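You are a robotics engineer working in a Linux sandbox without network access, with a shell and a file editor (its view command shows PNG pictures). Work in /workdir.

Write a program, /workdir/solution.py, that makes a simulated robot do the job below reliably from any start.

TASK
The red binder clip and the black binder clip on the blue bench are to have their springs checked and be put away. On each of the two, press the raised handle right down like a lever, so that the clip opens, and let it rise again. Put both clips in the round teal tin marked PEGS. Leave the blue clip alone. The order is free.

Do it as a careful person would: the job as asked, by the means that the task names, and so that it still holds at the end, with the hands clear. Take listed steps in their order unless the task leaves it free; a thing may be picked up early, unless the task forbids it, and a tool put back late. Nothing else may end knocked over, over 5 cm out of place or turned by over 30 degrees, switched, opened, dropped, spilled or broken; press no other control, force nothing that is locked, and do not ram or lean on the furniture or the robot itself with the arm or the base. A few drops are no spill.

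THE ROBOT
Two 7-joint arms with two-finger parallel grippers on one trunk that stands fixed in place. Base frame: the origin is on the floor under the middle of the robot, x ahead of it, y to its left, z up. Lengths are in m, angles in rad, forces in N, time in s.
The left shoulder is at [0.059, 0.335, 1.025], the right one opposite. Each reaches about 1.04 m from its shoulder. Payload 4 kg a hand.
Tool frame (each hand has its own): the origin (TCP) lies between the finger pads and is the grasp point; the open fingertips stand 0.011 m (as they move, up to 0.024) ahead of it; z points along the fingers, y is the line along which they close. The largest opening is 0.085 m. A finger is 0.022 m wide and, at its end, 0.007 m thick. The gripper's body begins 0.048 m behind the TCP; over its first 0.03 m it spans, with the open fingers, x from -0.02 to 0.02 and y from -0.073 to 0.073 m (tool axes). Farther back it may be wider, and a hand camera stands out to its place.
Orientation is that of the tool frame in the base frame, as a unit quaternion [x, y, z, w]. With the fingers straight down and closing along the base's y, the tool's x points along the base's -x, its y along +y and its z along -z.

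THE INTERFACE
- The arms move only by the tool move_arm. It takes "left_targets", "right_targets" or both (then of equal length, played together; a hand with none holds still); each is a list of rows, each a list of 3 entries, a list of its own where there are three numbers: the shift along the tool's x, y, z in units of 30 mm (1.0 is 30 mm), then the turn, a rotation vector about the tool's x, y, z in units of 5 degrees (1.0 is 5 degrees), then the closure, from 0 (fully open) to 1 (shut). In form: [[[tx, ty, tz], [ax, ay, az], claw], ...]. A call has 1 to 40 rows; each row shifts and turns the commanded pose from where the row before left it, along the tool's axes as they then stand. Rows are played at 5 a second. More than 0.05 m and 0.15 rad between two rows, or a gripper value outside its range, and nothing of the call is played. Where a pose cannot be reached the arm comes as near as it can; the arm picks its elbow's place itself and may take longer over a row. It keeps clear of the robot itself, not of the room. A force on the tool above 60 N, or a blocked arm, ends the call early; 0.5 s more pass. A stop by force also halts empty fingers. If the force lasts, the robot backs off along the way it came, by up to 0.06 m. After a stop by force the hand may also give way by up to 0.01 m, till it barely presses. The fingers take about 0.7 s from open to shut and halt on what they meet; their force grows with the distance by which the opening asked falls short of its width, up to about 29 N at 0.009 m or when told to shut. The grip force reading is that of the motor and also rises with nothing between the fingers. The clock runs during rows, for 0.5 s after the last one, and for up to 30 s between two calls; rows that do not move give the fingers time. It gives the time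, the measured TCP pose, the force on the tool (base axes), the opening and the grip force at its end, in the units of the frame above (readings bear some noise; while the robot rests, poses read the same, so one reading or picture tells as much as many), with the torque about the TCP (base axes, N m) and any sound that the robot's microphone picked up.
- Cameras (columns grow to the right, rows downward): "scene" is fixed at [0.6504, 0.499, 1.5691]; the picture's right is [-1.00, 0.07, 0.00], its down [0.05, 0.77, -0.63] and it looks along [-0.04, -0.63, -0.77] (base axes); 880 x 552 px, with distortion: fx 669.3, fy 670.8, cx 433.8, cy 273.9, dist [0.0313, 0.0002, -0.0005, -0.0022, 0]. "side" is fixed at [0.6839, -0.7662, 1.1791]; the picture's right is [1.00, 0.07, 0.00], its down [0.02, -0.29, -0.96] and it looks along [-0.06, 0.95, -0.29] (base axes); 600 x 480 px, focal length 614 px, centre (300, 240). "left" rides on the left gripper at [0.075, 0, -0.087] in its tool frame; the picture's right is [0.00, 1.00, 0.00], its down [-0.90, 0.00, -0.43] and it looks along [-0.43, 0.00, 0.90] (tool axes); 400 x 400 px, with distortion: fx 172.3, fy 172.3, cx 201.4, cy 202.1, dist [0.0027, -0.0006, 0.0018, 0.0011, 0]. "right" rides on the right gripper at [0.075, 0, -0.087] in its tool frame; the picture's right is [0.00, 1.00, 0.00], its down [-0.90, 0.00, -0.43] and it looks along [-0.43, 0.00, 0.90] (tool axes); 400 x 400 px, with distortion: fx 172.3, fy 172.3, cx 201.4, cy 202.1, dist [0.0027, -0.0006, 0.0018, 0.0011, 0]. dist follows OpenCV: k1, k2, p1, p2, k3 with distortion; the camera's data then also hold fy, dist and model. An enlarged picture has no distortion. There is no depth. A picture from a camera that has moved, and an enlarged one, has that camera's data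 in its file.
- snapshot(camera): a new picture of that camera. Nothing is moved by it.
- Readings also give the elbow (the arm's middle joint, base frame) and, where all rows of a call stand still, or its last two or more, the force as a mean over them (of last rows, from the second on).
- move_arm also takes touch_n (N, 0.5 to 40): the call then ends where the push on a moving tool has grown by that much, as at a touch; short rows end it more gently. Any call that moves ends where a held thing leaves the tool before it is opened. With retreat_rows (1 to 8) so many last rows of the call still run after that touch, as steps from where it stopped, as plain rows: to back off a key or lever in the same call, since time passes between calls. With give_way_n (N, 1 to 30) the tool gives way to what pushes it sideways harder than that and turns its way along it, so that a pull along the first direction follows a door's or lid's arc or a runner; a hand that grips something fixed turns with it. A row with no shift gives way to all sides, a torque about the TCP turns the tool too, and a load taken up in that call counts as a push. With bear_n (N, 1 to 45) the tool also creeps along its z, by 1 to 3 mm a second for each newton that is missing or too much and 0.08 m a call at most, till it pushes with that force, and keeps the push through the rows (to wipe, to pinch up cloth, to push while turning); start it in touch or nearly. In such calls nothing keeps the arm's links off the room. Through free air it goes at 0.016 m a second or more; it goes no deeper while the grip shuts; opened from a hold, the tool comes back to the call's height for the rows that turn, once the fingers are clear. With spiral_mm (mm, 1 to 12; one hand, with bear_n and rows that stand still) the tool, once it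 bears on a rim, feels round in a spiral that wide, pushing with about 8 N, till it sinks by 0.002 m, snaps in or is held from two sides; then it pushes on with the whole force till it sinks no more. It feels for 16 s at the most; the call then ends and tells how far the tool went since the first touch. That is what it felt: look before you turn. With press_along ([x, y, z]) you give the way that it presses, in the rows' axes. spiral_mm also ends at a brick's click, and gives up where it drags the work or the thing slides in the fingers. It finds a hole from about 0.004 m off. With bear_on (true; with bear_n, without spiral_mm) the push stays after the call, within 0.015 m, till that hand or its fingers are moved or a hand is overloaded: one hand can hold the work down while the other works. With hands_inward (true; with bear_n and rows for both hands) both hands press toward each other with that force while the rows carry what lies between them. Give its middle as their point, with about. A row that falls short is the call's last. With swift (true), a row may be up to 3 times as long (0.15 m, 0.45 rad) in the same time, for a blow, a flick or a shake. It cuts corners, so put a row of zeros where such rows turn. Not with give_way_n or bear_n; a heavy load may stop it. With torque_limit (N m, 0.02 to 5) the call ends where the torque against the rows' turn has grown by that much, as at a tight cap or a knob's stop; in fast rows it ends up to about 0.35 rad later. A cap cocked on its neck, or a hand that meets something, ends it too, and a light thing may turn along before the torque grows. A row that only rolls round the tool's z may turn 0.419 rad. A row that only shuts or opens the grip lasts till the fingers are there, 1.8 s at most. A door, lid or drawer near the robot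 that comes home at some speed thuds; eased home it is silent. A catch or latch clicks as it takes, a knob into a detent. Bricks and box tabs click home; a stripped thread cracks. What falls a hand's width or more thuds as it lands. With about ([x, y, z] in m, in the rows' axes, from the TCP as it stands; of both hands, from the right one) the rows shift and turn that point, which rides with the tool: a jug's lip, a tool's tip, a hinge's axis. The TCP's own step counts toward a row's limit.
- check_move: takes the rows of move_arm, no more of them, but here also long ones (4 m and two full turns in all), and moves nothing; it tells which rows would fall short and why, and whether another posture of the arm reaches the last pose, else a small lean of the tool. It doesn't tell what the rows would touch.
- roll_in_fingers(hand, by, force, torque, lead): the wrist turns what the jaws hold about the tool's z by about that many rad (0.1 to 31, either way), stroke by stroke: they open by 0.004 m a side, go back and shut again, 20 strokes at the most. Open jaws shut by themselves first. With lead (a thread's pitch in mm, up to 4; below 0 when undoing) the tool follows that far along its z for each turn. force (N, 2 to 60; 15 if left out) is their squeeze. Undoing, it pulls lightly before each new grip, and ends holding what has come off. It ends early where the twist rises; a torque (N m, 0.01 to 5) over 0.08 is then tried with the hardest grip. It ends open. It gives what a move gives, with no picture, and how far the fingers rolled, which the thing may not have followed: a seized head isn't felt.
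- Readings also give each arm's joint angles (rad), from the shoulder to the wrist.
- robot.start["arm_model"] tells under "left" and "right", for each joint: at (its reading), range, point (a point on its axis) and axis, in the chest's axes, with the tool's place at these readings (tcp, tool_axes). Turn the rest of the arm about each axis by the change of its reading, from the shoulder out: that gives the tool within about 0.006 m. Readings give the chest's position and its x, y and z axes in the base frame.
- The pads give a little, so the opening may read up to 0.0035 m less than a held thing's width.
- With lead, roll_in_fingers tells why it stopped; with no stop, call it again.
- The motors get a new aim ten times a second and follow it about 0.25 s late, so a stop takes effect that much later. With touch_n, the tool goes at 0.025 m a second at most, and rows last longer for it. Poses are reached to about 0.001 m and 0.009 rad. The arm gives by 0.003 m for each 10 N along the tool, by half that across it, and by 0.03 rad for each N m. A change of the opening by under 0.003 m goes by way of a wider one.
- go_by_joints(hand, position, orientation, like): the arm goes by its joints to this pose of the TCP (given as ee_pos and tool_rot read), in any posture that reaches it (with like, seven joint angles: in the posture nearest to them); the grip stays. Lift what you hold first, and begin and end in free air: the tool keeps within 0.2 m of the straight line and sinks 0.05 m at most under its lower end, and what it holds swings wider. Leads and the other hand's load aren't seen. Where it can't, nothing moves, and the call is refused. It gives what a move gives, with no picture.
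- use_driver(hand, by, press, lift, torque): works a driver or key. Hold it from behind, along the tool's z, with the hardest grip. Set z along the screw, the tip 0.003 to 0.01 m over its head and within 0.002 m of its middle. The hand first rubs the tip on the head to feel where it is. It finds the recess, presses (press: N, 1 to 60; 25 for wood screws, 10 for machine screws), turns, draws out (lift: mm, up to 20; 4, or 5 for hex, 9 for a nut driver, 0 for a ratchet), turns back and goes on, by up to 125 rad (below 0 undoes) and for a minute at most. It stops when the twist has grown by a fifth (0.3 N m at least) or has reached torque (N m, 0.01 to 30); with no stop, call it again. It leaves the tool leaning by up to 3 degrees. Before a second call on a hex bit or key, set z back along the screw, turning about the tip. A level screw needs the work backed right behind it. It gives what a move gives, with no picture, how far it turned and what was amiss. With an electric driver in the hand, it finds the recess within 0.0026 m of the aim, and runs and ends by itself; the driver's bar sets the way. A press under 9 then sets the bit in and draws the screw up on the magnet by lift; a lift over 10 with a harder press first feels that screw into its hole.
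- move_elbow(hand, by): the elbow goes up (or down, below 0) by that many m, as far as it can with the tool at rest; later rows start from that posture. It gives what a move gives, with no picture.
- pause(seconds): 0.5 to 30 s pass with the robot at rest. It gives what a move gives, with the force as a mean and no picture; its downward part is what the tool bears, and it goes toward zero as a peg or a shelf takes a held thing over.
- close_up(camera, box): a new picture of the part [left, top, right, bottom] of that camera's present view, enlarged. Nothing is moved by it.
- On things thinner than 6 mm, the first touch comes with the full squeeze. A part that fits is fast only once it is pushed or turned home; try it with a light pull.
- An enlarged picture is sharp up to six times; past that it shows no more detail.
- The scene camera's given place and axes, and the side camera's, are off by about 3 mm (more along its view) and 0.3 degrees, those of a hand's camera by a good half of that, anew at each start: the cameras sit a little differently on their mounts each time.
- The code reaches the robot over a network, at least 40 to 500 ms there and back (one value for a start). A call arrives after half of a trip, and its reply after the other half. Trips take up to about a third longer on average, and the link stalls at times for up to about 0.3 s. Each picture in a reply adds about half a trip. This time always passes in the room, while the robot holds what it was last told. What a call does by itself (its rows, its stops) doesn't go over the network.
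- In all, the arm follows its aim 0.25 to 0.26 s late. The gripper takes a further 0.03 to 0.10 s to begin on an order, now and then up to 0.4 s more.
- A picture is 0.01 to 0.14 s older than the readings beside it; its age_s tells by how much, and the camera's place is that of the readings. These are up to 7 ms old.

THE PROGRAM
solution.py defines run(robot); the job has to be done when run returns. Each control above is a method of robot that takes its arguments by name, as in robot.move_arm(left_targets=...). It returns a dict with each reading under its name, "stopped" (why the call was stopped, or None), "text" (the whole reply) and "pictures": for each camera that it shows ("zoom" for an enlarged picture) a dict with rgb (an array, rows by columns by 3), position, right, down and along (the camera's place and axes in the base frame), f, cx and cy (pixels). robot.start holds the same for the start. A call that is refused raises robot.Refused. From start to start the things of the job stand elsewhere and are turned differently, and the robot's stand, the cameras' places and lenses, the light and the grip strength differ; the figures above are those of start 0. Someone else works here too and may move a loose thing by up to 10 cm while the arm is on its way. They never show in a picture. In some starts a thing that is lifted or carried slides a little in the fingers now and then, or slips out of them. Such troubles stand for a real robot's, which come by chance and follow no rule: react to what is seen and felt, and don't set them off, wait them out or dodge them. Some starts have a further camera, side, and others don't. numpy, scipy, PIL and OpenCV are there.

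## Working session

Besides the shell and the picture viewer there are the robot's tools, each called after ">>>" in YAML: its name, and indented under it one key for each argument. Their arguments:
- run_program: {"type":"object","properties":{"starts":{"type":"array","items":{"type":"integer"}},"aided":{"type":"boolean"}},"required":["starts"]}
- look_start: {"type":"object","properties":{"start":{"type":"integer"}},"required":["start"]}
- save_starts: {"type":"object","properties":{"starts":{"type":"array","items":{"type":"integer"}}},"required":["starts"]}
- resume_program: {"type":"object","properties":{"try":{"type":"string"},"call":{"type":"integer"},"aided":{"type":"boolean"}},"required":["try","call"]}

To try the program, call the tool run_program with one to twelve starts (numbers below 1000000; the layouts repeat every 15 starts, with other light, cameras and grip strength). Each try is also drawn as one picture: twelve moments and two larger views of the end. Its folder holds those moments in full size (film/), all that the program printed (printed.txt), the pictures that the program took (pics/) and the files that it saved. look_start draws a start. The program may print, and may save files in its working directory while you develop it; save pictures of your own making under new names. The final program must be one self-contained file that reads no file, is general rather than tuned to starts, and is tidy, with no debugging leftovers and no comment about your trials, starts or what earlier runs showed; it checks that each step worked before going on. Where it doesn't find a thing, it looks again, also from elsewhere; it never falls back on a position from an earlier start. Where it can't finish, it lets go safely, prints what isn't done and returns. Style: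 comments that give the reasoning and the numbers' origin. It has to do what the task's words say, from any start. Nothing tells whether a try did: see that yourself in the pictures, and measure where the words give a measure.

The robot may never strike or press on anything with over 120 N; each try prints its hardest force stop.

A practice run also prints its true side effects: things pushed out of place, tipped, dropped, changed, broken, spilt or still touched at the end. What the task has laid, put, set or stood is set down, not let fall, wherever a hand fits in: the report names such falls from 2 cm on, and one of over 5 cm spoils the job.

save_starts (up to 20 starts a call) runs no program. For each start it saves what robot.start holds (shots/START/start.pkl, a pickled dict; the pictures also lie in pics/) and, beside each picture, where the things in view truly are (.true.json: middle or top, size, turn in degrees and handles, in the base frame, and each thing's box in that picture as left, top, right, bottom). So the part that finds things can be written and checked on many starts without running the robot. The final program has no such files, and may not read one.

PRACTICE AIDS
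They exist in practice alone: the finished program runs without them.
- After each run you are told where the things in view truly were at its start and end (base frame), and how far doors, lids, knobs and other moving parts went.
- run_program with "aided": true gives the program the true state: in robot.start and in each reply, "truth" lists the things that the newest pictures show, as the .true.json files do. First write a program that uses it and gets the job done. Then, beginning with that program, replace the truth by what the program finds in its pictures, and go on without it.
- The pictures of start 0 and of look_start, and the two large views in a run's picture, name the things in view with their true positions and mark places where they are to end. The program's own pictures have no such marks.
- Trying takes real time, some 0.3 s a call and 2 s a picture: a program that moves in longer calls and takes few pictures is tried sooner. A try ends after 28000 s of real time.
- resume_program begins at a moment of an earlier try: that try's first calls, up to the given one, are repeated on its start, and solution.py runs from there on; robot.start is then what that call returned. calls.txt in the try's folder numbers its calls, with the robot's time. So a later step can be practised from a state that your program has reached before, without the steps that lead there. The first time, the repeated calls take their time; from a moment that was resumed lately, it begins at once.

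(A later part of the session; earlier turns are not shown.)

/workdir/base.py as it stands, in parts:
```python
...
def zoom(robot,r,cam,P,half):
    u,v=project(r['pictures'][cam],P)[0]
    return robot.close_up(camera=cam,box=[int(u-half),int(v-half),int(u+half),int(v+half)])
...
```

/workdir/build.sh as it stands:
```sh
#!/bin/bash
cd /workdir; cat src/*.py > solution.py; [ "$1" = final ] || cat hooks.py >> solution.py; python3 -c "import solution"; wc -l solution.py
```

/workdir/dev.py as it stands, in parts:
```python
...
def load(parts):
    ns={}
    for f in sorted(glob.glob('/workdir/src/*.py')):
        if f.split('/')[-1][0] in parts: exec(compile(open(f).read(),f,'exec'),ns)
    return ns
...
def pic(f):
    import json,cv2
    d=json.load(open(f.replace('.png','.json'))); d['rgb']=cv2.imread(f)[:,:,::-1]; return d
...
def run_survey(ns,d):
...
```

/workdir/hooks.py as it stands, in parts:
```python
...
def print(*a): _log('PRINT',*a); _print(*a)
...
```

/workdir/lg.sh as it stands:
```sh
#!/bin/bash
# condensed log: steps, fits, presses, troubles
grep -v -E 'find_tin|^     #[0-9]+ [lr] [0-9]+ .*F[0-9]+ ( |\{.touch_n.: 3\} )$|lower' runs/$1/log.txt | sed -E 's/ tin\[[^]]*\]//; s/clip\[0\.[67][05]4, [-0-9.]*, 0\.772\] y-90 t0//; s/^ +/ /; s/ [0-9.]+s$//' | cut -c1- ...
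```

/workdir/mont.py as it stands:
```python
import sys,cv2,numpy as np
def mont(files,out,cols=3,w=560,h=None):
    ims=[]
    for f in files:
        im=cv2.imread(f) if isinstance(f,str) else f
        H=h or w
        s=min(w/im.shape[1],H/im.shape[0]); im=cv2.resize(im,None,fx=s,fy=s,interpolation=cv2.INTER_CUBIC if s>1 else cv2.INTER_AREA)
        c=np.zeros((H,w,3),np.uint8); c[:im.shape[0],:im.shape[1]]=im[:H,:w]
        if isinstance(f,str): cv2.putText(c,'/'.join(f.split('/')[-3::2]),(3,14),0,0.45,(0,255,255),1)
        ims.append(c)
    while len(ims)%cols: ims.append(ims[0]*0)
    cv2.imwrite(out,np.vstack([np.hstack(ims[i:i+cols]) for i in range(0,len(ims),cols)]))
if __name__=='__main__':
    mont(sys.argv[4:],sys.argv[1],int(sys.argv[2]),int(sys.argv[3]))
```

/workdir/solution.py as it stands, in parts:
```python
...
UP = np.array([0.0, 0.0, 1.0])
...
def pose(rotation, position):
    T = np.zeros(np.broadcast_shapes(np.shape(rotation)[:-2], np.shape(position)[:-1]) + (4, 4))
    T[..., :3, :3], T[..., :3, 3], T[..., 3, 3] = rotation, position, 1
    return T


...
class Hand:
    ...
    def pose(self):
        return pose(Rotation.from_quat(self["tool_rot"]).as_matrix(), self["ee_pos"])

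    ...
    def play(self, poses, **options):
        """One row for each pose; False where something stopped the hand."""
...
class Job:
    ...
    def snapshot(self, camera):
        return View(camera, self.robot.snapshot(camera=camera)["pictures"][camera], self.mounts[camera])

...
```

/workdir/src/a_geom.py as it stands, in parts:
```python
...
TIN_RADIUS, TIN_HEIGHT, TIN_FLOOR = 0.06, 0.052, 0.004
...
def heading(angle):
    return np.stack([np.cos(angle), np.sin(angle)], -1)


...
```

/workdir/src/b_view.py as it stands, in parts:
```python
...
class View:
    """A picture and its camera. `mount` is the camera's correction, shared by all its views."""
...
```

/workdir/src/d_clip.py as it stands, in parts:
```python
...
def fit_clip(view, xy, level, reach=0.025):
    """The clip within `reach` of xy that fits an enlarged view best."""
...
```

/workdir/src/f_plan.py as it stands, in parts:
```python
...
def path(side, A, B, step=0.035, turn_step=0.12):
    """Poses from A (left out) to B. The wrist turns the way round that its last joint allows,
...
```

```bash
cd /workdir && for s in 45 53; do echo == $s; ./lg.sh 020_start$s | grep -E 'bear|FAULT|PRINT|>> (drag|surv)|stopped|patch' | cut -c1-110; done; ./lg.sh 020_start45 | grep -A9 '>> drag'; ./lg.sh 020_start53 | grep -A9 '>> drag'; grep -B8 'red clip missed' runs/020_start56/log.txt | cut -c1-150;  Z=($(ls runs/020_start56/pics/*zoom.png)); n=$(grep zoom runs/020_start56/log.txt | grep -n '#465' | cut -d: -f1); m=$(grep zoom runs/020_start56/log.txt | grep -n '#67 ' | cut -d: -f1); python3 mont.py /tmp/m.png 4 330 ${Z[@]:$((n-1)):6} ${Z[@]:$((m-1)):2}
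```

```text
== 45
>> survey ()
 #60 r 1 [0.6869 -0.0713 0.7935 tw26 ln29,-30] w20.7 F1 {'touch_n': 3} stopped in row 1 (right hand): the forc
 #73 r 10 [0.6989 -0.0765 0.8086 tw114 ln-3,-1] w0.0 F4 {'bear_n': 5} 
 #74 r 10 [0.7070 -0.0730 0.7984 tw114 ln-2,-1] w0.0 F25 {'bear_n': 26}  heard: thud
 #75 r 10 [0.7025 -0.0743 0.7836 tw114 ln-2,-1] w0.0 F20 {'bear_n': 32} 
 #76 r 10 [0.7004 -0.0752 0.7840 tw114 ln-3,-1] w0.0 F7 {'bear_n': 5} 
PRINT The black clip's handle did not go right down and up again.
 #105 r 10 [0.6667 -0.1079 0.8087 tw159 ln2,4] w0.0 F6 {'bear_n': 5} 
 #106 r 10 [0.6697 -0.1105 0.7982 tw159 ln2,4] w0.0 F24 {'bear_n': 26}  heard: thud
 #107 r 10 [0.6700 -0.1104 0.7980 tw159 ln2,4] w0.0 F35 {'bear_n': 32} 
 #108 r 10 [0.6683 -0.1084 0.8090 tw159 ln2,4] w0.0 F6 {'bear_n': 5} 
FAULT slipstow [0.7153 -0.0837 0.9026 tw53 ln15,13]
PRINT The clip slipped out of the fingers.
>> survey ()
 patch_in_tin () = 0.00054
>> drag (red)
 #198 l 10 [0.7319 0.1712 0.8087 tw-0 ln-0,-0] w0.2 F6 {'bear_n': 4} 
 #199 l 10 [0.6797 0.1419 0.8045 tw-0 ln0,-0] w0.2 F1 {'bear_n': 4} 
 #211 l 10 [0.7157 0.1416 0.8087 tw-142 ln-3,3] w0.2 F5 {'bear_n': 5} 
 #212 l 10 [0.7181 0.1390 0.7987 tw-142 ln-2,2] w0.2 F25 {'bear_n': 26}  heard: thud
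 #213 l 10 [0.7185 0.1388 0.7986 tw-142 ln-2,2] w0.2 F33 {'bear_n': 32} 
 #214 l 10 [0.7160 0.1418 0.8087 tw-142 ln-2,3] w0.2 F5 {'bear_n': 5} 
 patch_in_tin () = 0.00025
PRINT The black clip: spring checked, in the tin.
PRINT The red clip: spring checked, in the tin.
== 53
>> survey ()
 #74 r 10 [0.6915 -0.0840 0.8088 tw23 ln2,-4] w0.0 F6 {'bear_n': 5} 
 #75 r 10 [0.6919 -0.0772 0.7981 tw23 ln2,-3] w0.0 F25 {'bear_n': 26}  heard: thud
 #76 r 10 [0.6921 -0.0769 0.7979 tw23 ln2,-3] w0.0 F33 {'bear_n': 32} 
 #77 r 10 [0.6930 -0.0837 0.8093 tw23 ln2,-4] w0.0 F6 {'bear_n': 5} 
FAULT slipstow [0.7756 -0.0574 0.9081 tw-14 ln17,-3]
PRINT The clip slipped out of the fingers.
>> survey ()
 patch_in_tin () = 0.00078
>> drag (red)
 #169 l 10 [0.7160 0.1453 0.8087 tw-29 ln0,-0] w0.0 F3 {'bear_n': 4} 
 #170 l 10 [0.6647 0.1756 0.8073 tw-29 ln0,-0] w0.0 F1 {'bear_n': 4} 
FAULT sliplay [0.6674 0.1716 0.8165 tw-2 ln23,-11]
PRINT The clip slipped out of the fingers.
>> survey ()
 #262 l 10 [0.7001 0.1057 0.8085 tw-82 ln9,1] w0.0 F6 {'bear_n': 5} 
 #263 l 10 [0.7026 0.1038 0.7982 tw-82 ln10,1] w0.0 F25 {'bear_n': 26}  heard: thud
 #264 l 10 [0.7029 0.1037 0.7981 tw-82 ln10,1] w0.0 F34 {'bear_n': 32} 
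 #265 l 10 [0.7022 0.1042 0.8089 tw-82 ln9,1] w0.0 F6 {'bear_n': 5} 
FAULT back [0.7909 0.0116 0.8752 tw16 ln22,4]
PRINT The hand was held up on its way.
 #302 l 10 [0.8473 -0.0404 0.8268 tw-25 ln27,-13] w16.9 F1 {'touch_n': 3} stopped in row 4 (left hand): the fo
 #308 l 10 [0.8331 -0.0351 0.8278 tw-26 ln24,-11] w16.9 F1 {'touch_n': 3} stopped in row 5 (left hand): the fo
 patch_in_tin () = 0.00012
PRINT The black clip: spring checked, in the tin.
PRINT The red clip: spring checked, in the tin.
>> drag (red)
 #193 zoom  clip[0.735, 0.164, 0.772] y149 t0 clip[0.863, -0.03, 0.776] y21 t90 
 fit_clip () = (0.7076 standing(0.7313,0.1709,149) 0.4286 0.0571)
 #198 l 10 [0.7319 0.1712 0.8087 tw-0 ln-0,-0] w0.2 F6 {'bear_n': 4} 
 #199 l 10 [0.6797 0.1419 0.8045 tw-0 ln0,-0] w0.2 F1 {'bear_n': 4} 
 #203 zoom  clip[0.705, 0.152, 0.764] y129 t90 clip[0.863, -0.03, 0.776] y21 t90 
 fit_clip () = (0.6895 lying(0.7008,0.1583,129) 0.5353 0.0209)
>> press (red opt(0.4 left [0.7145 0.1413 0.8071 tw-141 ln-3,3]))
 #206 zoom  clip[0.705, 0.152, 0.764] y129 t90 clip[0.863, -0.03, 0.776] y21 t90 
 fit_clip () = (0.6986 lying(0.7013,0.1594,128) 0.5464 0.0243)
>> drag (red)
 #165 zoom  clip[0.714, 0.153, 0.772] y-35 t0 clip[0.847, -0.05, 0.768] y-155 t90 
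 fit_clip () = (0.6485 standing(0.7165,0.1461,-35) 0.4903 0.0977)
 #169 l 10 [0.7160 0.1453 0.8087 tw-29 ln0,-0] w0.0 F3 {'bear_n': 4} 
 #170 l 10 [0.6647 0.1756 0.8073 tw-29 ln0,-0] w0.0 F1 {'bear_n': 4} 
 #174 zoom  clip[0.689, 0.169, 0.772] y-35 t14 clip[0.847, -0.05, 0.768] y-155 t90 
 fit_clip () = (0.5714 standing(0.6883,0.1629,-35) 0.4424 0.0636)
 #176 zoom  clip[0.689, 0.169, 0.772] y-35 t14 clip[0.847, -0.05, 0.768] y-155 t90 
 fit_clip () = (0.6135 standing(0.6901,0.1633,-32) 0.4261 0.0590)
>> lay (red dict)
   fit_clip () = (0.6904 lying(0.7142,0.2622,157) 0.4587 0.0428) 0.7s
     #397 l 9 [0.7345 0.2358 0.8202 tw-21 ln-0,26] w37.7 F1 {'touch_n': 3} 
     #398 l 10 [0.7332 0.2493 0.7943 tw-21 ln-0,26] w37.7 F1 {'touch_n': 3} 
     #399 l 1 [0.7344 0.2481 0.7959 tw-21 ln0,26] w37.7 F1 {'touch_n': 3} 
   lower ([0.7337 0.2480 0.7950 tw-21 ln-0,26]) = 0.00079 0.0s
     #400 l 3 [0.7336 0.2474 0.7957 tw-21 ln0,26] w4.1 F0  
     #401 l 3 [0.7336 0.2474 0.7958 tw-21 ln0,26] w38.0 F1  
     #402 l 5 [0.7345 0.2172 0.8577 tw-21 ln-0,26] w38.0 F1  
PRINT The grip on the red clip missed.
```

View /tmp/m.png

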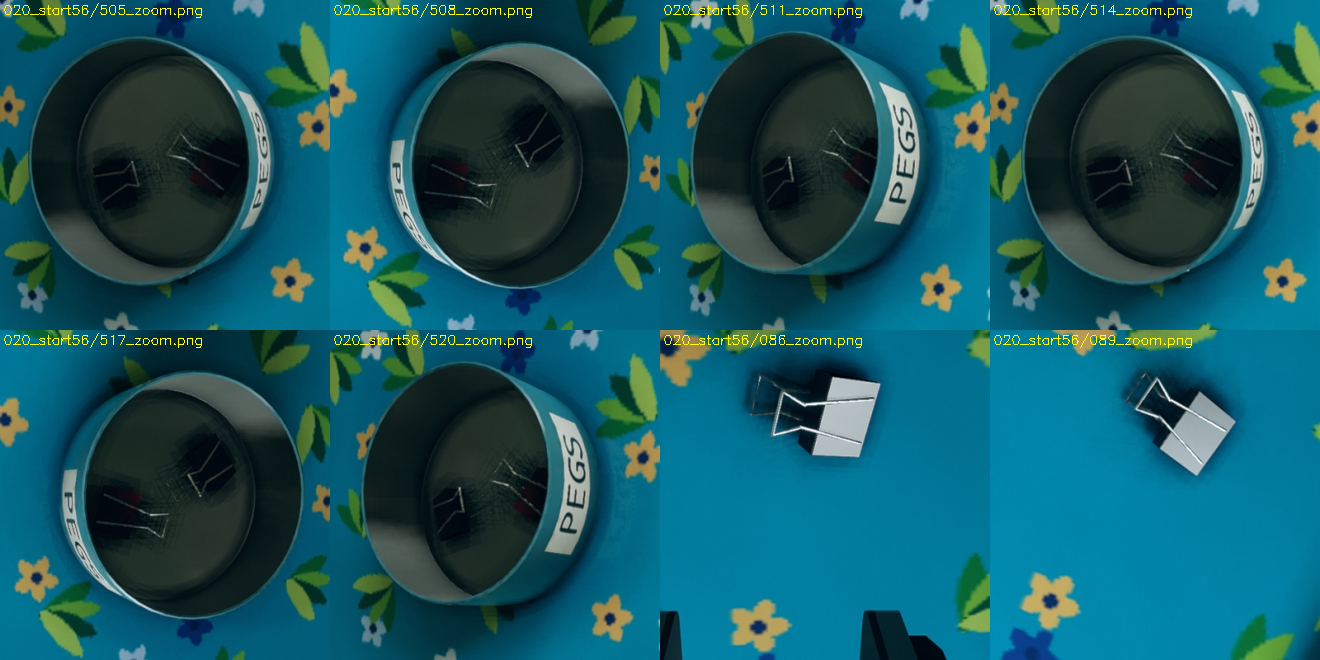

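```bash
cd /workdir && grep -n -B7 -m1 'bear_n' runs/020_start45/log.txt | cut -c1-140; grep -n . runs/020_start45/calls.txt | sed -n '76,88p'; python3 - <<'EOF'
import re
L=[l for l in open('/workdir/runs/020_start45/calls.txt')]
print([l.split()[0] for l in L if 'close_up' in l][:8])
EOF
```

```text
36-     #68 r 26 [0.7001 -0.0742 0.8775 tw112 ln-4,-2] w37.9 F1  
37-     #69 zoom  clip[0.735, 0.164, 0.772] y149 t0 tin[0.841, -0.037] clip[0.683, -0.081, 0.772] y-157 t90 clip[0.604, -0.001, 0.772] y-90 
38-   fit_clip () = (0.5509 lying(0.6787,-0.0854,-156) -0.0636 0.0104) 0.7s
39-     #70 r 3 [0.7002 -0.0744 0.8774 tw112 ln-4,-2] w0.0 F1  
40-     #71 r 8 [0.6989 -0.0757 0.8400 tw114 ln-4,-2] w0.0 F1 {'touch_n': 3} 
41-     #72 r 10 [0.6981 -0.0761 0.8112 tw114 ln-4,-1] w0.0 F1 {'touch_n': 3} 
42-   lower ([0.6986 -0.0764 0.8121 tw114 ln-4,-2] [-0. -0. -1.]) = -0.00085 0.0s
43:     #73 r 10 [0.6989 -0.0765 0.8086 tw114 ln-3,-1] w0.0 F4 {'bear_n': 5} 
76:76 174.3 s move_arm
77:77 176.2 s move_arm
78:78 178.3 s move_arm
79:79 180.0 s move_arm
80:80 180.2 s snapshot
81:81 181.5 s move_arm
82:82 181.7 s close_up
83:83 182.6 s snapshot
84:84 184.8 s move_arm
85:85 185.1 s close_up
86:86 188.4 s move_arm
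87:87 191.2 s move_arm
88:88 192.1 s move_arm
['43', '46', '49', '52', '66', '69', '82', '85']
```

```bash
cd /workdir && ./build.sh final && cat >> solution.py <<'EOF'

def run(robot):
    class R:
        start=dict(robot.start,pictures={s:robot.snapshot(camera=s)['pictures'][s] for s in ('right',)})
        move_arm=staticmethod(robot.move_arm)
    h=Hand(R,'right'); h.opening=0.0
    top=h.pose
    for f in (9,12,14,16,18,20,22,22,22,24,24,5):
        h.play([h.pose]*6,bear_n=f,bear_on=True,press_along=(-UP@h.pose[:3,:3]).tolist())
        r=robot.snapshot(camera='right')
        print(f,np.round(1000*(h.pose-top)[:3,3],1),h['wrist_force'],[(x['now']) for x in r['truth'] if x['name']=='black binder clip handle'],[(x['centre'],x['tilt']) for x in r['truth'] if x['name']=='binder clip' and x['centre'][1]<-0.03],[l for l in h.reading['text'].split('\n') if 'heard' in l],h.reading.get('heard'))
    print([k for k in h.reading if 'left' not in k and 'right' not in k])
EOF
```

```text
1349 solution.py
```

>>> resume_program:
  try: "020_start45"
  call: 73
  aided: true

```text
start 45: the program ran to its end; ended at 189 s after 25 calls; force stops 0; side effects: binder clip black is still touched; picture: runs/021_start45/film.png
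truly, at the start (base frame, m): red binder clip handle middle [0.74, 0.174, 0.772], turned to -0.0 degrees (shut 0.0, open 32.0); black binder clip handle middle [0.65, -0.09, 0.772], turned to -0.0 degrees (shut 0.0, open 32.0); binder clip middle [0.735, 0.164, 0.772], turned 149.0 degrees; peg tin middle [0.841, -0.037, 0.786], turned 158.0 degrees; binder clip middle [0.657, -0.098, 0.772], turned -141.0 degrees; blue binder clip handle middle [0.594, -0.001, 0.772], turned to -0.0 degrees (shut 0.0, open 32.0); binder clip middle [0.604, -0.001, 0.772], turned -90.0 degrees; floral fabric piece middle [0.711, -0.424, 0.773]; lid middle [0.79, 0.242, 0.923], turned -115.0 degrees; black fabric weight middle [0.612, 0.34, 0.766], turned -85.0 degrees; ribbon roll middle [0.662, 0.278, 0.774], turned -90.0 degrees; nozzle cap middle [0.765, 0.3, 0.898], turned -112.0 degrees; pin tin lid middle [0.726, 0.369, 0.867], turned to -0.0 degrees (shut 0.0, open 120.0); glue nozzle middle [0.765, 0.3, 0.886], turned -112.0 degrees; lining roll middle [0.585, 0.537, 0.895], turned 50.0 degrees
truly, at the end (base frame, m): red binder clip handle middle [0.74, 0.174, 0.772], turned to -0.0 degrees (shut 0.0, open 32.0); black binder clip handle middle [0.682, -0.081, 0.764], turned to 1.0 degrees (shut 0.0, open 32.0); binder clip middle [0.735, 0.164, 0.772], turned 149.0 degrees; peg tin middle [0.841, -0.037, 0.786], turned 158.0 degrees; binder clip middle [0.681, -0.081, 0.775], turned -156.0 degrees; binder clip middle [0.604, -0.001, 0.772], turned -90.0 degrees; blue binder clip handle middle [0.594, -0.001, 0.772], turned to -0.0 degrees (shut 0.0, open 32.0); lining roll middle [0.585, 0.537, 0.895], turned 50.0 degrees; pin tin lid middle [0.726, 0.369, 0.867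], turned to -0.0 degrees (shut 0.0, open 120.0); black fabric weight middle [0.612, 0.34, 0.766], turned -85.0 degrees; nozzle cap middle [0.765, 0.3, 0.898], turned -112.0 degrees; ribbon roll middle [0.662, 0.278, 0.774], turned -90.0 degrees; glue nozzle middle [0.765, 0.3, 0.886], turned -112.0 degrees; lid middle [0.79, 0.242, 0.923], turned -115.0 degrees; pin tin middle [0.73, 0.368, 0.814], turned -105.0 degrees; striped rag middle [1.027, -0.053, 0.773]
truly, parts that move: red binder clip handle turns from 0 (shut) to 32 (open) degrees: -0 at the start, -0 to -0 on the way, -0 at the end; black binder clip handle turns from 0 (shut) to 32 (open) degrees: -0 at the start, -0 to 32 on the way, 1 at the end; blue binder clip handle turns from 0 (shut) to 32 (open) degrees: -0 at the start, -0 to -0 on the way, -0 at the end; pin tin lid turns from 0 (shut) to 120 (open) degrees: -0 at the start, -0 to -0 on the way, -0 at the end
9 [ 0.8  0.  -0.4] [-1.5, -0.9, 9.1] [0.7] [([0.681, -0.081, 0.773], 90)] [] None
12 [ 0.7  0.3 -0.9] [-1.3, 0.3, 11.9] [2.7] [([0.681, -0.081, 0.773], 90)] [] None
14 [ 2.1  1.  -2. ] [0.2, -0.1, 14.1] [6.6] [([0.682, -0.081, 0.773], 90)] [] None
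16 [ 3.2  1.5 -3.1] [0.6, 0.1, 15.5] [10.4] [([0.682, -0.081, 0.773], 90)] [] None
18 [ 4.2  2.  -4.4] [2.2, -0.3, 16.5] [14.6] [([0.683, -0.08, 0.773], 90)] [] None
20 [ 5.4  2.3 -6. ] [5.1, 1.9, 19.7] [20.2] [([0.684, -0.08, 0.773], 90)] [] None
22 [ 6.4  3.1 -8. ] [6.5, 1.5, 21.2] [25.4] [([0.684, -0.08, 0.772], 90)] [] None
22 [ 6.5  3.  -8.7] [6.6, 1.3, 21.2] [27.5] [([0.684, -0.08, 0.772], 90)] [] None
22 [ 6.8  3.2 -9.3] [6.0, 1.0, 21.1] [29.7] [([0.685, -0.08, 0.773], 90)] [] None
24 [  7.2   3.5 -10.4] [6.4, 2.4, 23.6] [32.0] [([0.685, -0.079, 0.773], 90)] ['heard: thud'] thud
24 [  7.    3.5 -10.4] [6.4, 1.0, 23.5] [32.0] [([0.685, -0.08, 0.773], 90)] [] None
5 [ 1.6  1.  -1. ] [-1.1, -1.1, 10.6] [3.7] [([0.681, -0.081, 0.774], 90)] [] None
['stopped', 'text', 'time', 'chest position', 'chest axes', 'truth', 'pictures']
```

```bash
cd /workdir && cat > t_tinviews.py <<'EOF'
from dev import *
import re,os
ns=load('abcd'); out=[]
for d in sorted(glob.glob('runs/01[3-9]_start*')+glob.glob('runs/020_start*')):
    if not os.path.exists(d+'/log.txt'): continue
    L=open(d+'/log.txt').read().split('\n'); Z=sorted(glob.glob(d+'/pics/*zoom.png')); k=-1; n=0; cal=None
    for i,l in enumerate(L):
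        if re.match(r' +#\d+ zoom',l):
            k+=1
            if 'patch_in_tin' in L[i+1] and n<7 and k<len(Z):
                n+=1
                tin=re.search(r'tin\[(\S+), (\S+)\]',l); tin=np.array([float(tin[1]),float(tin[2])])
                cl=[np.array([float(a),float(b)]) for a,b in re.findall(r'clip\[(\S+), (\S+),',l)]
                cl=[c for c in cl if np.linalg.norm(c-tin)<0.06]
                if cal is None: cal=run_survey(ns,d)[:2]
                p=pic(Z[k]); side=None
                for j in range(i-1,-1,-1):
                    pass
                out.append((d,Z[k],cal[0],cal[1],tin,cl))
pickle.dump(out,open('tinviews.pkl','wb')); print(len(out))
EOF
python3 t_tinviews.py; cat runs/020_start56/pics/505_zoom.json; cat runs/020_start56/pics/508_zoom.json
```

```text
53
{"position": [0.6821, -0.0044, 1.1155], "right": [-0.9193, -0.1573, -0.3606], "down": [-0.2417, 0.9491, 0.2019], "along": [0.3105, 0.2728, -0.9106], "f": 799.0, "cx": 202.0, "cy": 372.4, "age_s": 0.044}{"position": [0.6819, 0.0464, 1.1152], "right": [0.9238, -0.111, 0.3664], "down": [-0.1939, -0.961, 0.1976], "along": [0.3302, -0.2536, -0.9092], "f": 800.6, "cx": 202.0, "cy": 361.0, "age_s": 0.036}
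```

```bash
cd /workdir && cat > t_tinfit.py <<'EOF'
from dev import *
ns=load('abcd'); globals().update(ns)
for d,f,z,mounts,tin,cl in pickle.load(open('tinviews.pkl','rb')):
    v=View('left',pic(f),np.zeros(6)); found=[]
    for seed in tin+0.024*heading(np.arange(4)*np.pi/2+0.8):
        s=fit_clip(v,seed,z+TIN_FLOOR,0.02)
        found.append(s)
    found.sort(key=lambda s:-s.score); keep=[]
    for s in found:
        if all(np.linalg.norm(s.clip.xy-k.clip.xy)>0.018 for k in keep): keep.append(s)
    def tag(s):
        dd=min(np.linalg.norm(s.clip.xy-c) for c in cl)
        return '%s%.2f%s(%.0f r%.0f %.2f)'%('*' if dd<0.014 else ' ',s.score,s.clip.rest[0],1000*dd,1000*np.linalg.norm(s.clip.xy-tin),s.redness)
    print(f[5:16],f[-12:-9],len(cl),' '.join(tag(s) for s in keep),flush=True)
EOF
python3 t_tinfit.py
```

```text
014_start30 119 1 *0.54l(7 r24 -0.05)  0.38s(85 r54 -0.15)
014_start30 121 1 *0.53l(7 r25 -0.03)  0.32s(82 r52 -0.16)  0.30s(64 r46 -0.22)
014_start30 176 2 *0.56l(7 r24 -0.03) *0.54l(5 r7 0.58)
014_start32 121 1 *0.64l(9 r26 -0.15)  0.25s(59 r49 -0.12)  0.23s(64 r48 -0.12)
014_start32 173 2 *0.64l(8 r26 -0.14) *0.62l(8 r23 0.41)
014_start33 027 1  0.37s(34 r46 0.00)  0.35s(27 r21 0.00) *0.34s(9 r31 0.00)  0.16s(29 r2 0.00)
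014_start33 039 2  0.00l(60 r92 0.00)  0.00s(37 r27 0.00)  0.00s(26 r34 0.00)
014_start33 042 2  0.27l(22 r12 0.00)  0.27l(31 r36 0.00)
014_start33 045 2  0.21s(36 r34 0.00) *0.20s(6 r31 0.00)  0.10s(26 r6 0.00)
014_start33 051 2 *0.58l(8 r23 -0.11) *0.37s(11 r24 -0.13)
014_start33 054 2 *0.60l(7 r24 -0.09) *0.49l(7 r39 0.11)
014_start33 057 2 *0.68l(4 r27 -0.15)  0.33l(16 r36 -0.01)
014_start34 121 1 *0.61l(9 r27 -0.13)  0.36s(71 r54 -0.13)  0.29l(14 r4 -0.10)
014_start34 176 2 *0.60l(8 r28 -0.13) *0.56l(8 r21 0.41)  0.36l(15 r5 0.36)
014_start35 117 1 *0.60l(6 r27 -0.16)  0.37s(74 r55 -0.18)  0.27l(17 r5 -0.11)
014_start35 172 2 *0.58l(6 r28 -0.15) *0.52l(6 r15 0.39)
014_start36 116 1 *0.54l(8 r28 -0.19)  0.34s(73 r54 -0.15) *0.26l(12 r8 -0.12)
014_start36 171 2 *0.55l(8 r28 -0.18) *0.37l(5 r18 0.46)
014_start37 119 1 *0.63l(8 r26 -0.09)
014_start37 172 2 *0.62l(8 r26 -0.09) *0.62l(9 r17 0.32)
014_start38 117 1 *0.57l(12 r40 -0.09)  0.40s(76 r50 -0.14)  0.27s(66 r51 -0.13)
014_start38 169 2 *0.59l(12 r40 -0.10) *0.55l(11 r12 0.43)
014_start39 122 1 *0.59l(9 r33 -0.14)  0.41s(76 r53 -0.16)  0.26s(66 r52 -0.25)
014_start39 176 2 *0.57l(8 r33 -0.15) *0.56l(4 r9 0.52)
014_start40 121 1 *0.67l(8 r33 0.02)  0.30s(76 r53 -0.02)  0.27s(71 r56 -0.00)
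014_start40 175 2 *0.66l(8 r34 0.03) *0.54l(4 r7 0.49)
014_start41 119 1 *0.66l(11 r29 -0.14) *0.29l(11 r8 -0.07)
014_start41 169 2 *0.63l(10 r30 -0.13) *0.49l(4 r12 0.54)
014_start43 118 1 *0.59l(5 r24 -0.03)  0.35l(16 r3 -0.04)
014_start43 171 2 *0.53l(6 r26 -0.03) *0.46s(1 r11 0.55)
019_start44 119 1 *0.52l(5 r27 -0.04)
019_start44 172 2 *0.57l(4 r13 0.55) *0.53l(4 r27 -0.04)
019_start46 117 1 *0.53l(5 r20 -0.14)
019_start46 169 2 *0.57l(6 r25 0.34) *0.55l(5 r19 -0.14)
019_start48 121 1 *0.63l(3 r28 -0.08)  0.34s(67 r49 -0.11)
019_start48 176 2 *0.63l(3 r14 0.41) *0.63l(4 r28 -0.06)
019_start50 115 1 *0.57l(5 r27 -0.13)  0.28l(18 r5 -0.09)
019_start50 170 2 *0.58l(10 r24 0.49) *0.56l(5 r27 -0.13)
019_start52 129 1 *0.61l(6 r28 -0.15)  0.21s(72 r51 -0.14)  0.20l(21 r4 -0.09)
019_start52 183 2 *0.61l(7 r28 -0.16) *0.60l(6 r30 0.27)
019_start57 119 1 *0.70l(5 r29 -0.08)  0.27s(73 r44 -0.08)  0.25s(70 r48 -0.09)
019_start57 190 2 *0.69l(5 r14 0.46) *0.68l(4 r29 -0.06)
020_start45 220 1 *0.63l(7 r29 -0.18)  0.31s(69 r54 -0.27)  0.26s(77 r56 -0.27)
020_start45 268 2 *0.64l(7 r30 -0.17) *0.61l(8 r36 0.39)  0.28s(56 r56 -0.26)
020_start53 190 1 *0.56l(7 r13 -0.15)
020_start53 356 2 *0.62l(6 r11 -0.18)
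020_start56 256 1 *0.60l(7 r29 -0.16)  0.29l(16 r7 -0.12)  0.27s(60 r47 -0.15)
020_start56 505 2 *0.61l(7 r30 -0.15) *0.50l(6 r29 0.03)
020_start56 508 2 *0.62l(6 r28 0.09) *0.62l(8 r31 -0.15)
020_start56 511 2 *0.58l(8 r31 -0.15) *0.41l(1 r22 0.07)
020_start56 514 2 *0.61l(7 r29 -0.16) *0.55l(7 r30 0.03)
020_start56 517 2 *0.62l(7 r30 -0.14) *0.60l(6 r29 0.06)
020_start56 520 2 *0.59l(8 r31 -0.14) *0.45l(5 r28 0.05)
```

```bash
cd /workdir && ls -la && wc -l src/*.py && cat build.sh && cat src/a_geom.py src/b_view.py
```

```text
total 219116
drwxr-xr-x  9 agent agent      4096 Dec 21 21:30 .
drwxr-xr-x 22 root  root       4096 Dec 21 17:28 ..
-rw-r--r--  1 agent agent      2379 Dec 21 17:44 base.py
-rwxr-xr-x  1 agent agent       150 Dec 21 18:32 build.sh
-rw-r--r--  1 agent agent      3354 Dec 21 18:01 cal.pkl
-rw-r--r--  1 agent agent        51 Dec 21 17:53 collect.py
-rw-r--r--  1 agent agent   3838559 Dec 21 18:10 cols.pkl
-rw-r--r--  1 agent agent      4070 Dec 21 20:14 dev.py
-rw-r--r--  1 agent agent      1047 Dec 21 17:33 exp1.py
-rw-r--r--  1 agent agent       913 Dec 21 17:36 exp2.py
-rw-r--r--  1 agent agent      1087 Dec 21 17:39 exp3.py
-rw-r--r--  1 agent agent      1040 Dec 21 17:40 exp4.py
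-rw-r--r--  1 agent agent      2163 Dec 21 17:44 exp5.py
-rw-r--r--  1 agent agent       997 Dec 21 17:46 exp6.py
-rw-r--r--  1 agent agent      1365 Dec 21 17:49 exp7.py
-rw-r--r--  1 agent agent      1524 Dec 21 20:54 faults.py
-rw-r--r--  1 agent agent      2824 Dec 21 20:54 hooks.py
-rwxr-xr-x  1 agent agent       290 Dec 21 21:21 lg.sh
-rw-r--r--  1 agent agent      1319 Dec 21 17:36 meas.py
-rw-r--r--  1 agent agent       736 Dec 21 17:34 mont.py
-rw-r--r--  1 agent agent  35788597 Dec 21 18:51 par.pkl
drwxr-xr-x  2 agent agent      4096 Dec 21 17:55 pics
-rw-r--r--  1 agent agent 184401587 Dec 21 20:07 rooms.pkl
drwxr-xr-x 64 agent agent      4096 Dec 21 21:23 runs
drwxr-xr-x 17 agent agent      4096 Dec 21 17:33 shots
-rw-r--r--  1 agent agent      1173 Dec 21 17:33 show.py
-rw-r--r--  1 agent agent     67154 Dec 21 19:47 sol_v2.py
-rw-r--r--  1 agent agent     68876 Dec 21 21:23 solution.py
drwxr-xr-x  2 agent agent      4096 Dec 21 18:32 src
drwxr-xr-x  2 agent agent      4096 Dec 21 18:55 src_v1
drwxr-xr-x  2 agent agent      4096 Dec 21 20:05 src_v2
-rw-r--r--  1 agent agent       858 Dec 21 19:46 st.py
drwxr-xr-x  3 agent agent      4096 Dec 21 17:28 start0
-rw-r--r--  1 agent agent       592 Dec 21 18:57 t_blue.py
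-rw-r--r--  1 agent agent       544 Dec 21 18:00 t_cal.py
-rw-r--r--  1 agent agent      1452 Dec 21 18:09 t_col.py
-rw-r--r--  1 agent agent       807 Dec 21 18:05 t_fit.py
-rw-r--r--  1 agent agent      1153 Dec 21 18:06 t_fit2.py
-rw-r--r--  1 agent agent       996 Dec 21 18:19 t_h.py
-rw-r--r--  1 agent agent      1683 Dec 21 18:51 t_par.py
-rw-r--r--  1 agent agent      1503 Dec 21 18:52 t_par2.py
-rw-r--r--  1 agent agent      2566 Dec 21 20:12 t_plan.py
-rw-r--r--  1 agent agent       735 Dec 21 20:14 t_rand.py
-rw-r--r--  1 agent agent       445 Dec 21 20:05 t_rooms.py
-rw-r--r--  1 agent agent       710 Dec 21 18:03 t_spots.py
-rw-r--r--  1 agent agent       457 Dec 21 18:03 t_tin.py
-rw-r--r--  1 agent agent      2470 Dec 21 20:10 t_tin2.py
-rw-r--r--  1 agent agent       752 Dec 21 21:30 t_tinfit.py
-rw-r--r--  1 agent agent      1007 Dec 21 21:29 t_tinviews.py
-rw-r--r--  1 agent agent       590 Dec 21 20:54 t_x.py
-rw-r--r--  1 agent agent     15828 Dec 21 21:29 tinviews.pkl
   90 src/a_geom.py
  132 src/b_view.py
   90 src/c_find.py
  190 src/d_clip.py
  142 src/e_room.py
  277 src/f_plan.py
  428 src/g_job.py
 1349 total
#!/bin/bash
cd /workdir; cat src/*.py > solution.py; [ "$1" = final ] || cat hooks.py >> solution.py; python3 -c "import solution"; wc -l solution.py
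"""Checks the springs of the red and the black binder clip and puts both in the tin.

A clip that stands on its end has no raised handle to press down, so it is first laid on
its face on a free spot. Shut fingertips then press the handle until it sinks no further
and let it rise. Last the clip is taken by its body and set down in the tin.
"""
import collections
import functools
import itertools

import cv2
import numpy as np
from scipy import ndimage, optimize
from scipy.spatial.transform import Rotation

DEG = np.pi / 180
UP = np.array([0.0, 0.0, 1.0])

# The robot, from its description and its arm model.
SHOULDER = {"left": np.array([0.059, 0.335, 1.025]), "right": np.array([0.059, -0.335, 1.025])}
WRIST = 0.3095            # from the TCP back to the wrist's middle
STRETCH = 0.725           # from shoulder to wrist, 0.01 m short of the straight arm
FOLDED = 0.45             # nearer than this the arm gets in its own way
WIDEST = 0.085
CAMERA = np.array([0.075, 0, -0.087])

# The part of the bench that the arms reach, and things on it as measured in pictures.
WORK_LOW, WORK_HIGH = (0.48, -0.42), (1.16, 0.45)
BENCH_GUESS = 0.76        # only to start from; the height is measured
TALLEST = 0.19            # the bottles are up to 0.17 m high
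TIN_RADIUS, TIN_HEIGHT, TIN_FLOOR = 0.06, 0.052, 0.004


# --------------------------------------------------------------------- poses
# A pose is a 4 x 4 matrix. Lengths are in m unless a table says mm.

def turn(vector):
    return Rotation.from_rotvec(vector).as_matrix()


def turn_vector(matrix):
    return Rotation.from_matrix(matrix).as_rotvec()


def pose(rotation, position):
    T = np.zeros(np.broadcast_shapes(np.shape(rotation)[:-2], np.shape(position)[:-1]) + (4, 4))
    T[..., :3, :3], T[..., :3, 3], T[..., 3, 3] = rotation, position, 1
    return T


def shifted(T, by):
    return pose(T[..., :3, :3], T[..., :3, 3] + by)


def backed(T, by):
    """Drawn back along the fingers."""
    return shifted(T, -by * T[..., :3, 2])


def apply(T, points):
    return points @ T[:3, :3].T + T[:3, 3]


def apart(A, B):
    """Distance and angle between two poses."""
    return np.linalg.norm(A[:3, 3] - B[:3, 3]), np.linalg.norm(turn_vector(A[:3, :3].T @ B[:3, :3]))


def wrap(angle):
    return (angle + np.pi) % (2 * np.pi) - np.pi


def heading(angle):
    return np.stack([np.cos(angle), np.sin(angle)], -1)


def tool_rotation(twist, lean):
    """Fingers down with the camera toward `twist`, then leant so that they point
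    toward the level vector `lean` by its length in rad."""
    return turn([lean[1], -lean[0], 0]) @ turn(twist * UP) @ np.diag([1.0, -1.0, -1.0])


def twist_and_lean(T):
    level = np.hypot(T[..., 0, 2], T[..., 1, 2])
    lean = T[..., :2, 2] * (np.arctan2(level, -T[..., 2, 2]) / np.maximum(level, 1e-9))[..., None]
    return np.arctan2(T[..., 1, 0] + T[..., 0, 1], T[..., 0, 0] - T[..., 1, 1]), lean


def bearing(side, point):
    return np.arctan2(point[..., 1] - SHOULDER[side][1], point[..., 0] - SHOULDER[side][0])


# ------------------------------------------------------------------ pictures

class View:
    """A picture and its camera. `mount` is the camera's correction, shared by all its views."""

    def __init__(self, camera, picture, mount):
        self.camera, self.mount = camera, mount
        self.rgb = np.asarray(picture["rgb"], np.float32)
        axes = np.column_stack([picture["right"], picture["down"], picture["along"]])
        self.given = pose(Rotation.from_matrix(axes).as_matrix(), picture["position"])
        self.focal = np.array([picture["f"], picture.get("fy", picture["f"])])
        self.centre = np.array([picture["cx"], picture["cy"]])
        self.dist = np.array(picture.get("dist", np.zeros(5)), float)
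        self.size = np.array(self.rgb.shape[1::-1])

    @property
    def place(self):
        return self.given @ pose(turn(self.mount[3:]), self.mount[:3])

    def project(self, points):
        """Pixels of the points, and whether the picture shows them."""
        T = self.place
        local = (points - T[:3, 3]) @ T[:3, :3]
        depth = np.maximum(local[..., 2], 1e-3)
        x, y = np.clip(local[..., 0] / depth, -3, 3), np.clip(local[..., 1] / depth, -3, 3)
        k1, k2, p1, p2, _ = self.dist
        r2 = x * x + y * y
        radial = 1 + k1 * r2 + k2 * r2 * r2
        bent = np.stack([x * radial + 2 * p1 * x * y + p2 * (r2 + 2 * x * x),
                         y * radial + 2 * p2 * x * y + p1 * (r2 + 2 * y * y)], -1)
        pixels = bent * self.focal + self.centre
        shown = np.all((pixels > 1) & (pixels < self.size - 2), -1)
        if self.camera != "scene":
            # The fingertips stand 0.08 under the axis of a hand camera; lower down it sees the gripper.
            shown &= y < 0.07 + 0.2 * np.clip(np.abs(x) - 0.5, 0, 1)
        return pixels, shown

    def sample(self, points, image=None):
        """Colours (or values of `image`) at a two-dimensional array of points."""
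        pixels, shown = self.project(points)
        image = self.rgb if image is None else image
        return cv2.remap(image, pixels.astype(np.float32), None, cv2.INTER_LINEAR,
                         borderMode=cv2.BORDER_REPLICATE), shown

    def rays(self, points):
        """Directions to the points, in the camera's own axes."""
        T = self.place
        return (points - T[:3, 3]) @ T[:3, :3]

    def hit(self, rays, z):
        """Where rays in the camera's own axes meet the level z."""
        T = self.place
        way = rays @ T[:3, :3].T
        return T[:3, 3] + way * (z - T[2, 3]) / way[..., 2:]


class Grid:
    """Level points `step` apart between two corners; the first index runs along x."""

    def __init__(self, low, high, step):
        self.low, self.step = np.array(low, float), step
        self.xy = np.stack(np.meshgrid(*[np.arange(a, b, step) for a, b in zip(low, high)], indexing="ij"), -1)
        self.shape = self.xy.shape[:2]

    def at(self, z):
        return np.dstack([self.xy, np.full(self.shape, z)])

    def index(self, points):
        cells = np.rint((points[..., :2] - self.low) / self.step).astype(int)
        return tuple(np.clip(cells[..., k], 0, self.shape[k] - 1) for k in (0, 1))


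def blur(image, sigma):
    return cv2.GaussianBlur(image, (0, 0), sigma)


def calibrate(views, mounts, level):
    """The cameras sit some mm off their given places, and a handle is only 13 mm wide.
    The cloth's print has to fall on the same spot of the bench from every view: fit
    the mounts (in place) and the bench's height, about `level`, to that. Returns the height."""
    grid = Grid(WORK_LOW, WORK_HIGH, 0.002)
    prints = []
    for view in views:
        rgb, shown = view.sample(grid.at(level))
        # Leaves and flowers stand out in the red share, whatever the light.
        share = rgb[..., 0] / (rgb.sum(-1) + 30)
        cloth = blur(cloth_like(rgb).astype(np.float32), 6) > 0.5
        prints.append((blur(share, 1), cloth & ndimage.minimum_filter(shown, 25)))
    matches = []
    for i, j in itertools.combinations(range(len(views)), 2):
        (a, good_a), (b, good_b) = prints[i], prints[j]
        mask = ndimage.binary_erosion(good_a & good_b) & np.pad(np.ones(np.subtract(grid.shape, 36), bool), 18)
        corners = cv2.goodFeaturesToTrack(a, 25, 0.05, 15, mask=mask.astype(np.uint8), blockSize=7)
        pairs = []
        for col, row in np.zeros((0, 2), int) if corners is None else corners[:, 0].astype(int):
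            fit = cv2.matchTemplate(b[row - 17:row + 18, col - 17:col + 18], a[row - 9:row + 10, col - 9:col + 10],
                                    cv2.TM_CCOEFF_NORMED)
            r, c = np.unravel_index(fit.argmax(), fit.shape)
            if fit[r, c] > 0.88 and 0 < r < 16 and 0 < c < 16:
                shift = [r - 8 + peak(fit[r - 1:r + 2, c]), c - 8 + peak(fit[r, c - 1:c + 2]), 0]
                spot = np.append(grid.xy[row, col], level)
                pairs.append((spot, spot + grid.step * np.array(shift)))
        if pairs:
            pairs = np.array(pairs)
            matches.append((views[i], views[i].rays(pairs[:, 0]), views[j], views[j].rays(pairs[:, 1])))
    # Stated errors of a mount: 3 mm (more along the view) and 0.3 degrees, half of it on a hand.
    spread = np.concatenate([np.array([0.003, 0.003, 0.006] + [0.3 * DEG] * 3) * (1 if name == "scene" else 0.6)
                             for name in mounts] + [[0.01]])

    def misfit(values):
        for k, mount in enumerate(mounts.values()):
            mount[:] = (values * spread)[6 * k:6 * k + 6]
        z = level + values[-1] * spread[-1]
        gaps = [(a.hit(rays_a, z) - b.hit(rays_b, z))[:, :2].ravel() for a, rays_a, b, rays_b in matches]
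        return np.concatenate([gap / 0.001 for gap in gaps] + [values])

    best = optimize.least_squares(misfit, np.zeros(len(spread)), loss="soft_l1").x
    misfit(best)
    return level + best[-1] * spread[-1]


def peak(three):
    """Offset of the top of a parabola through three values."""
    return 0.5 * (three[0] - three[2]) / min(three[0] - 2 * three[1] + three[2], -1e-6)


def cloth_like(rgb):
    """The cloth's ground is a strong cyan-blue: little red, green a little under blue."""
    red, green, blue = np.moveaxis(rgb, -1, 0)
    return (red < 0.45 * blue) & (green > 0.55 * blue) & (green < 1.15 * blue) & (blue > 45)
```

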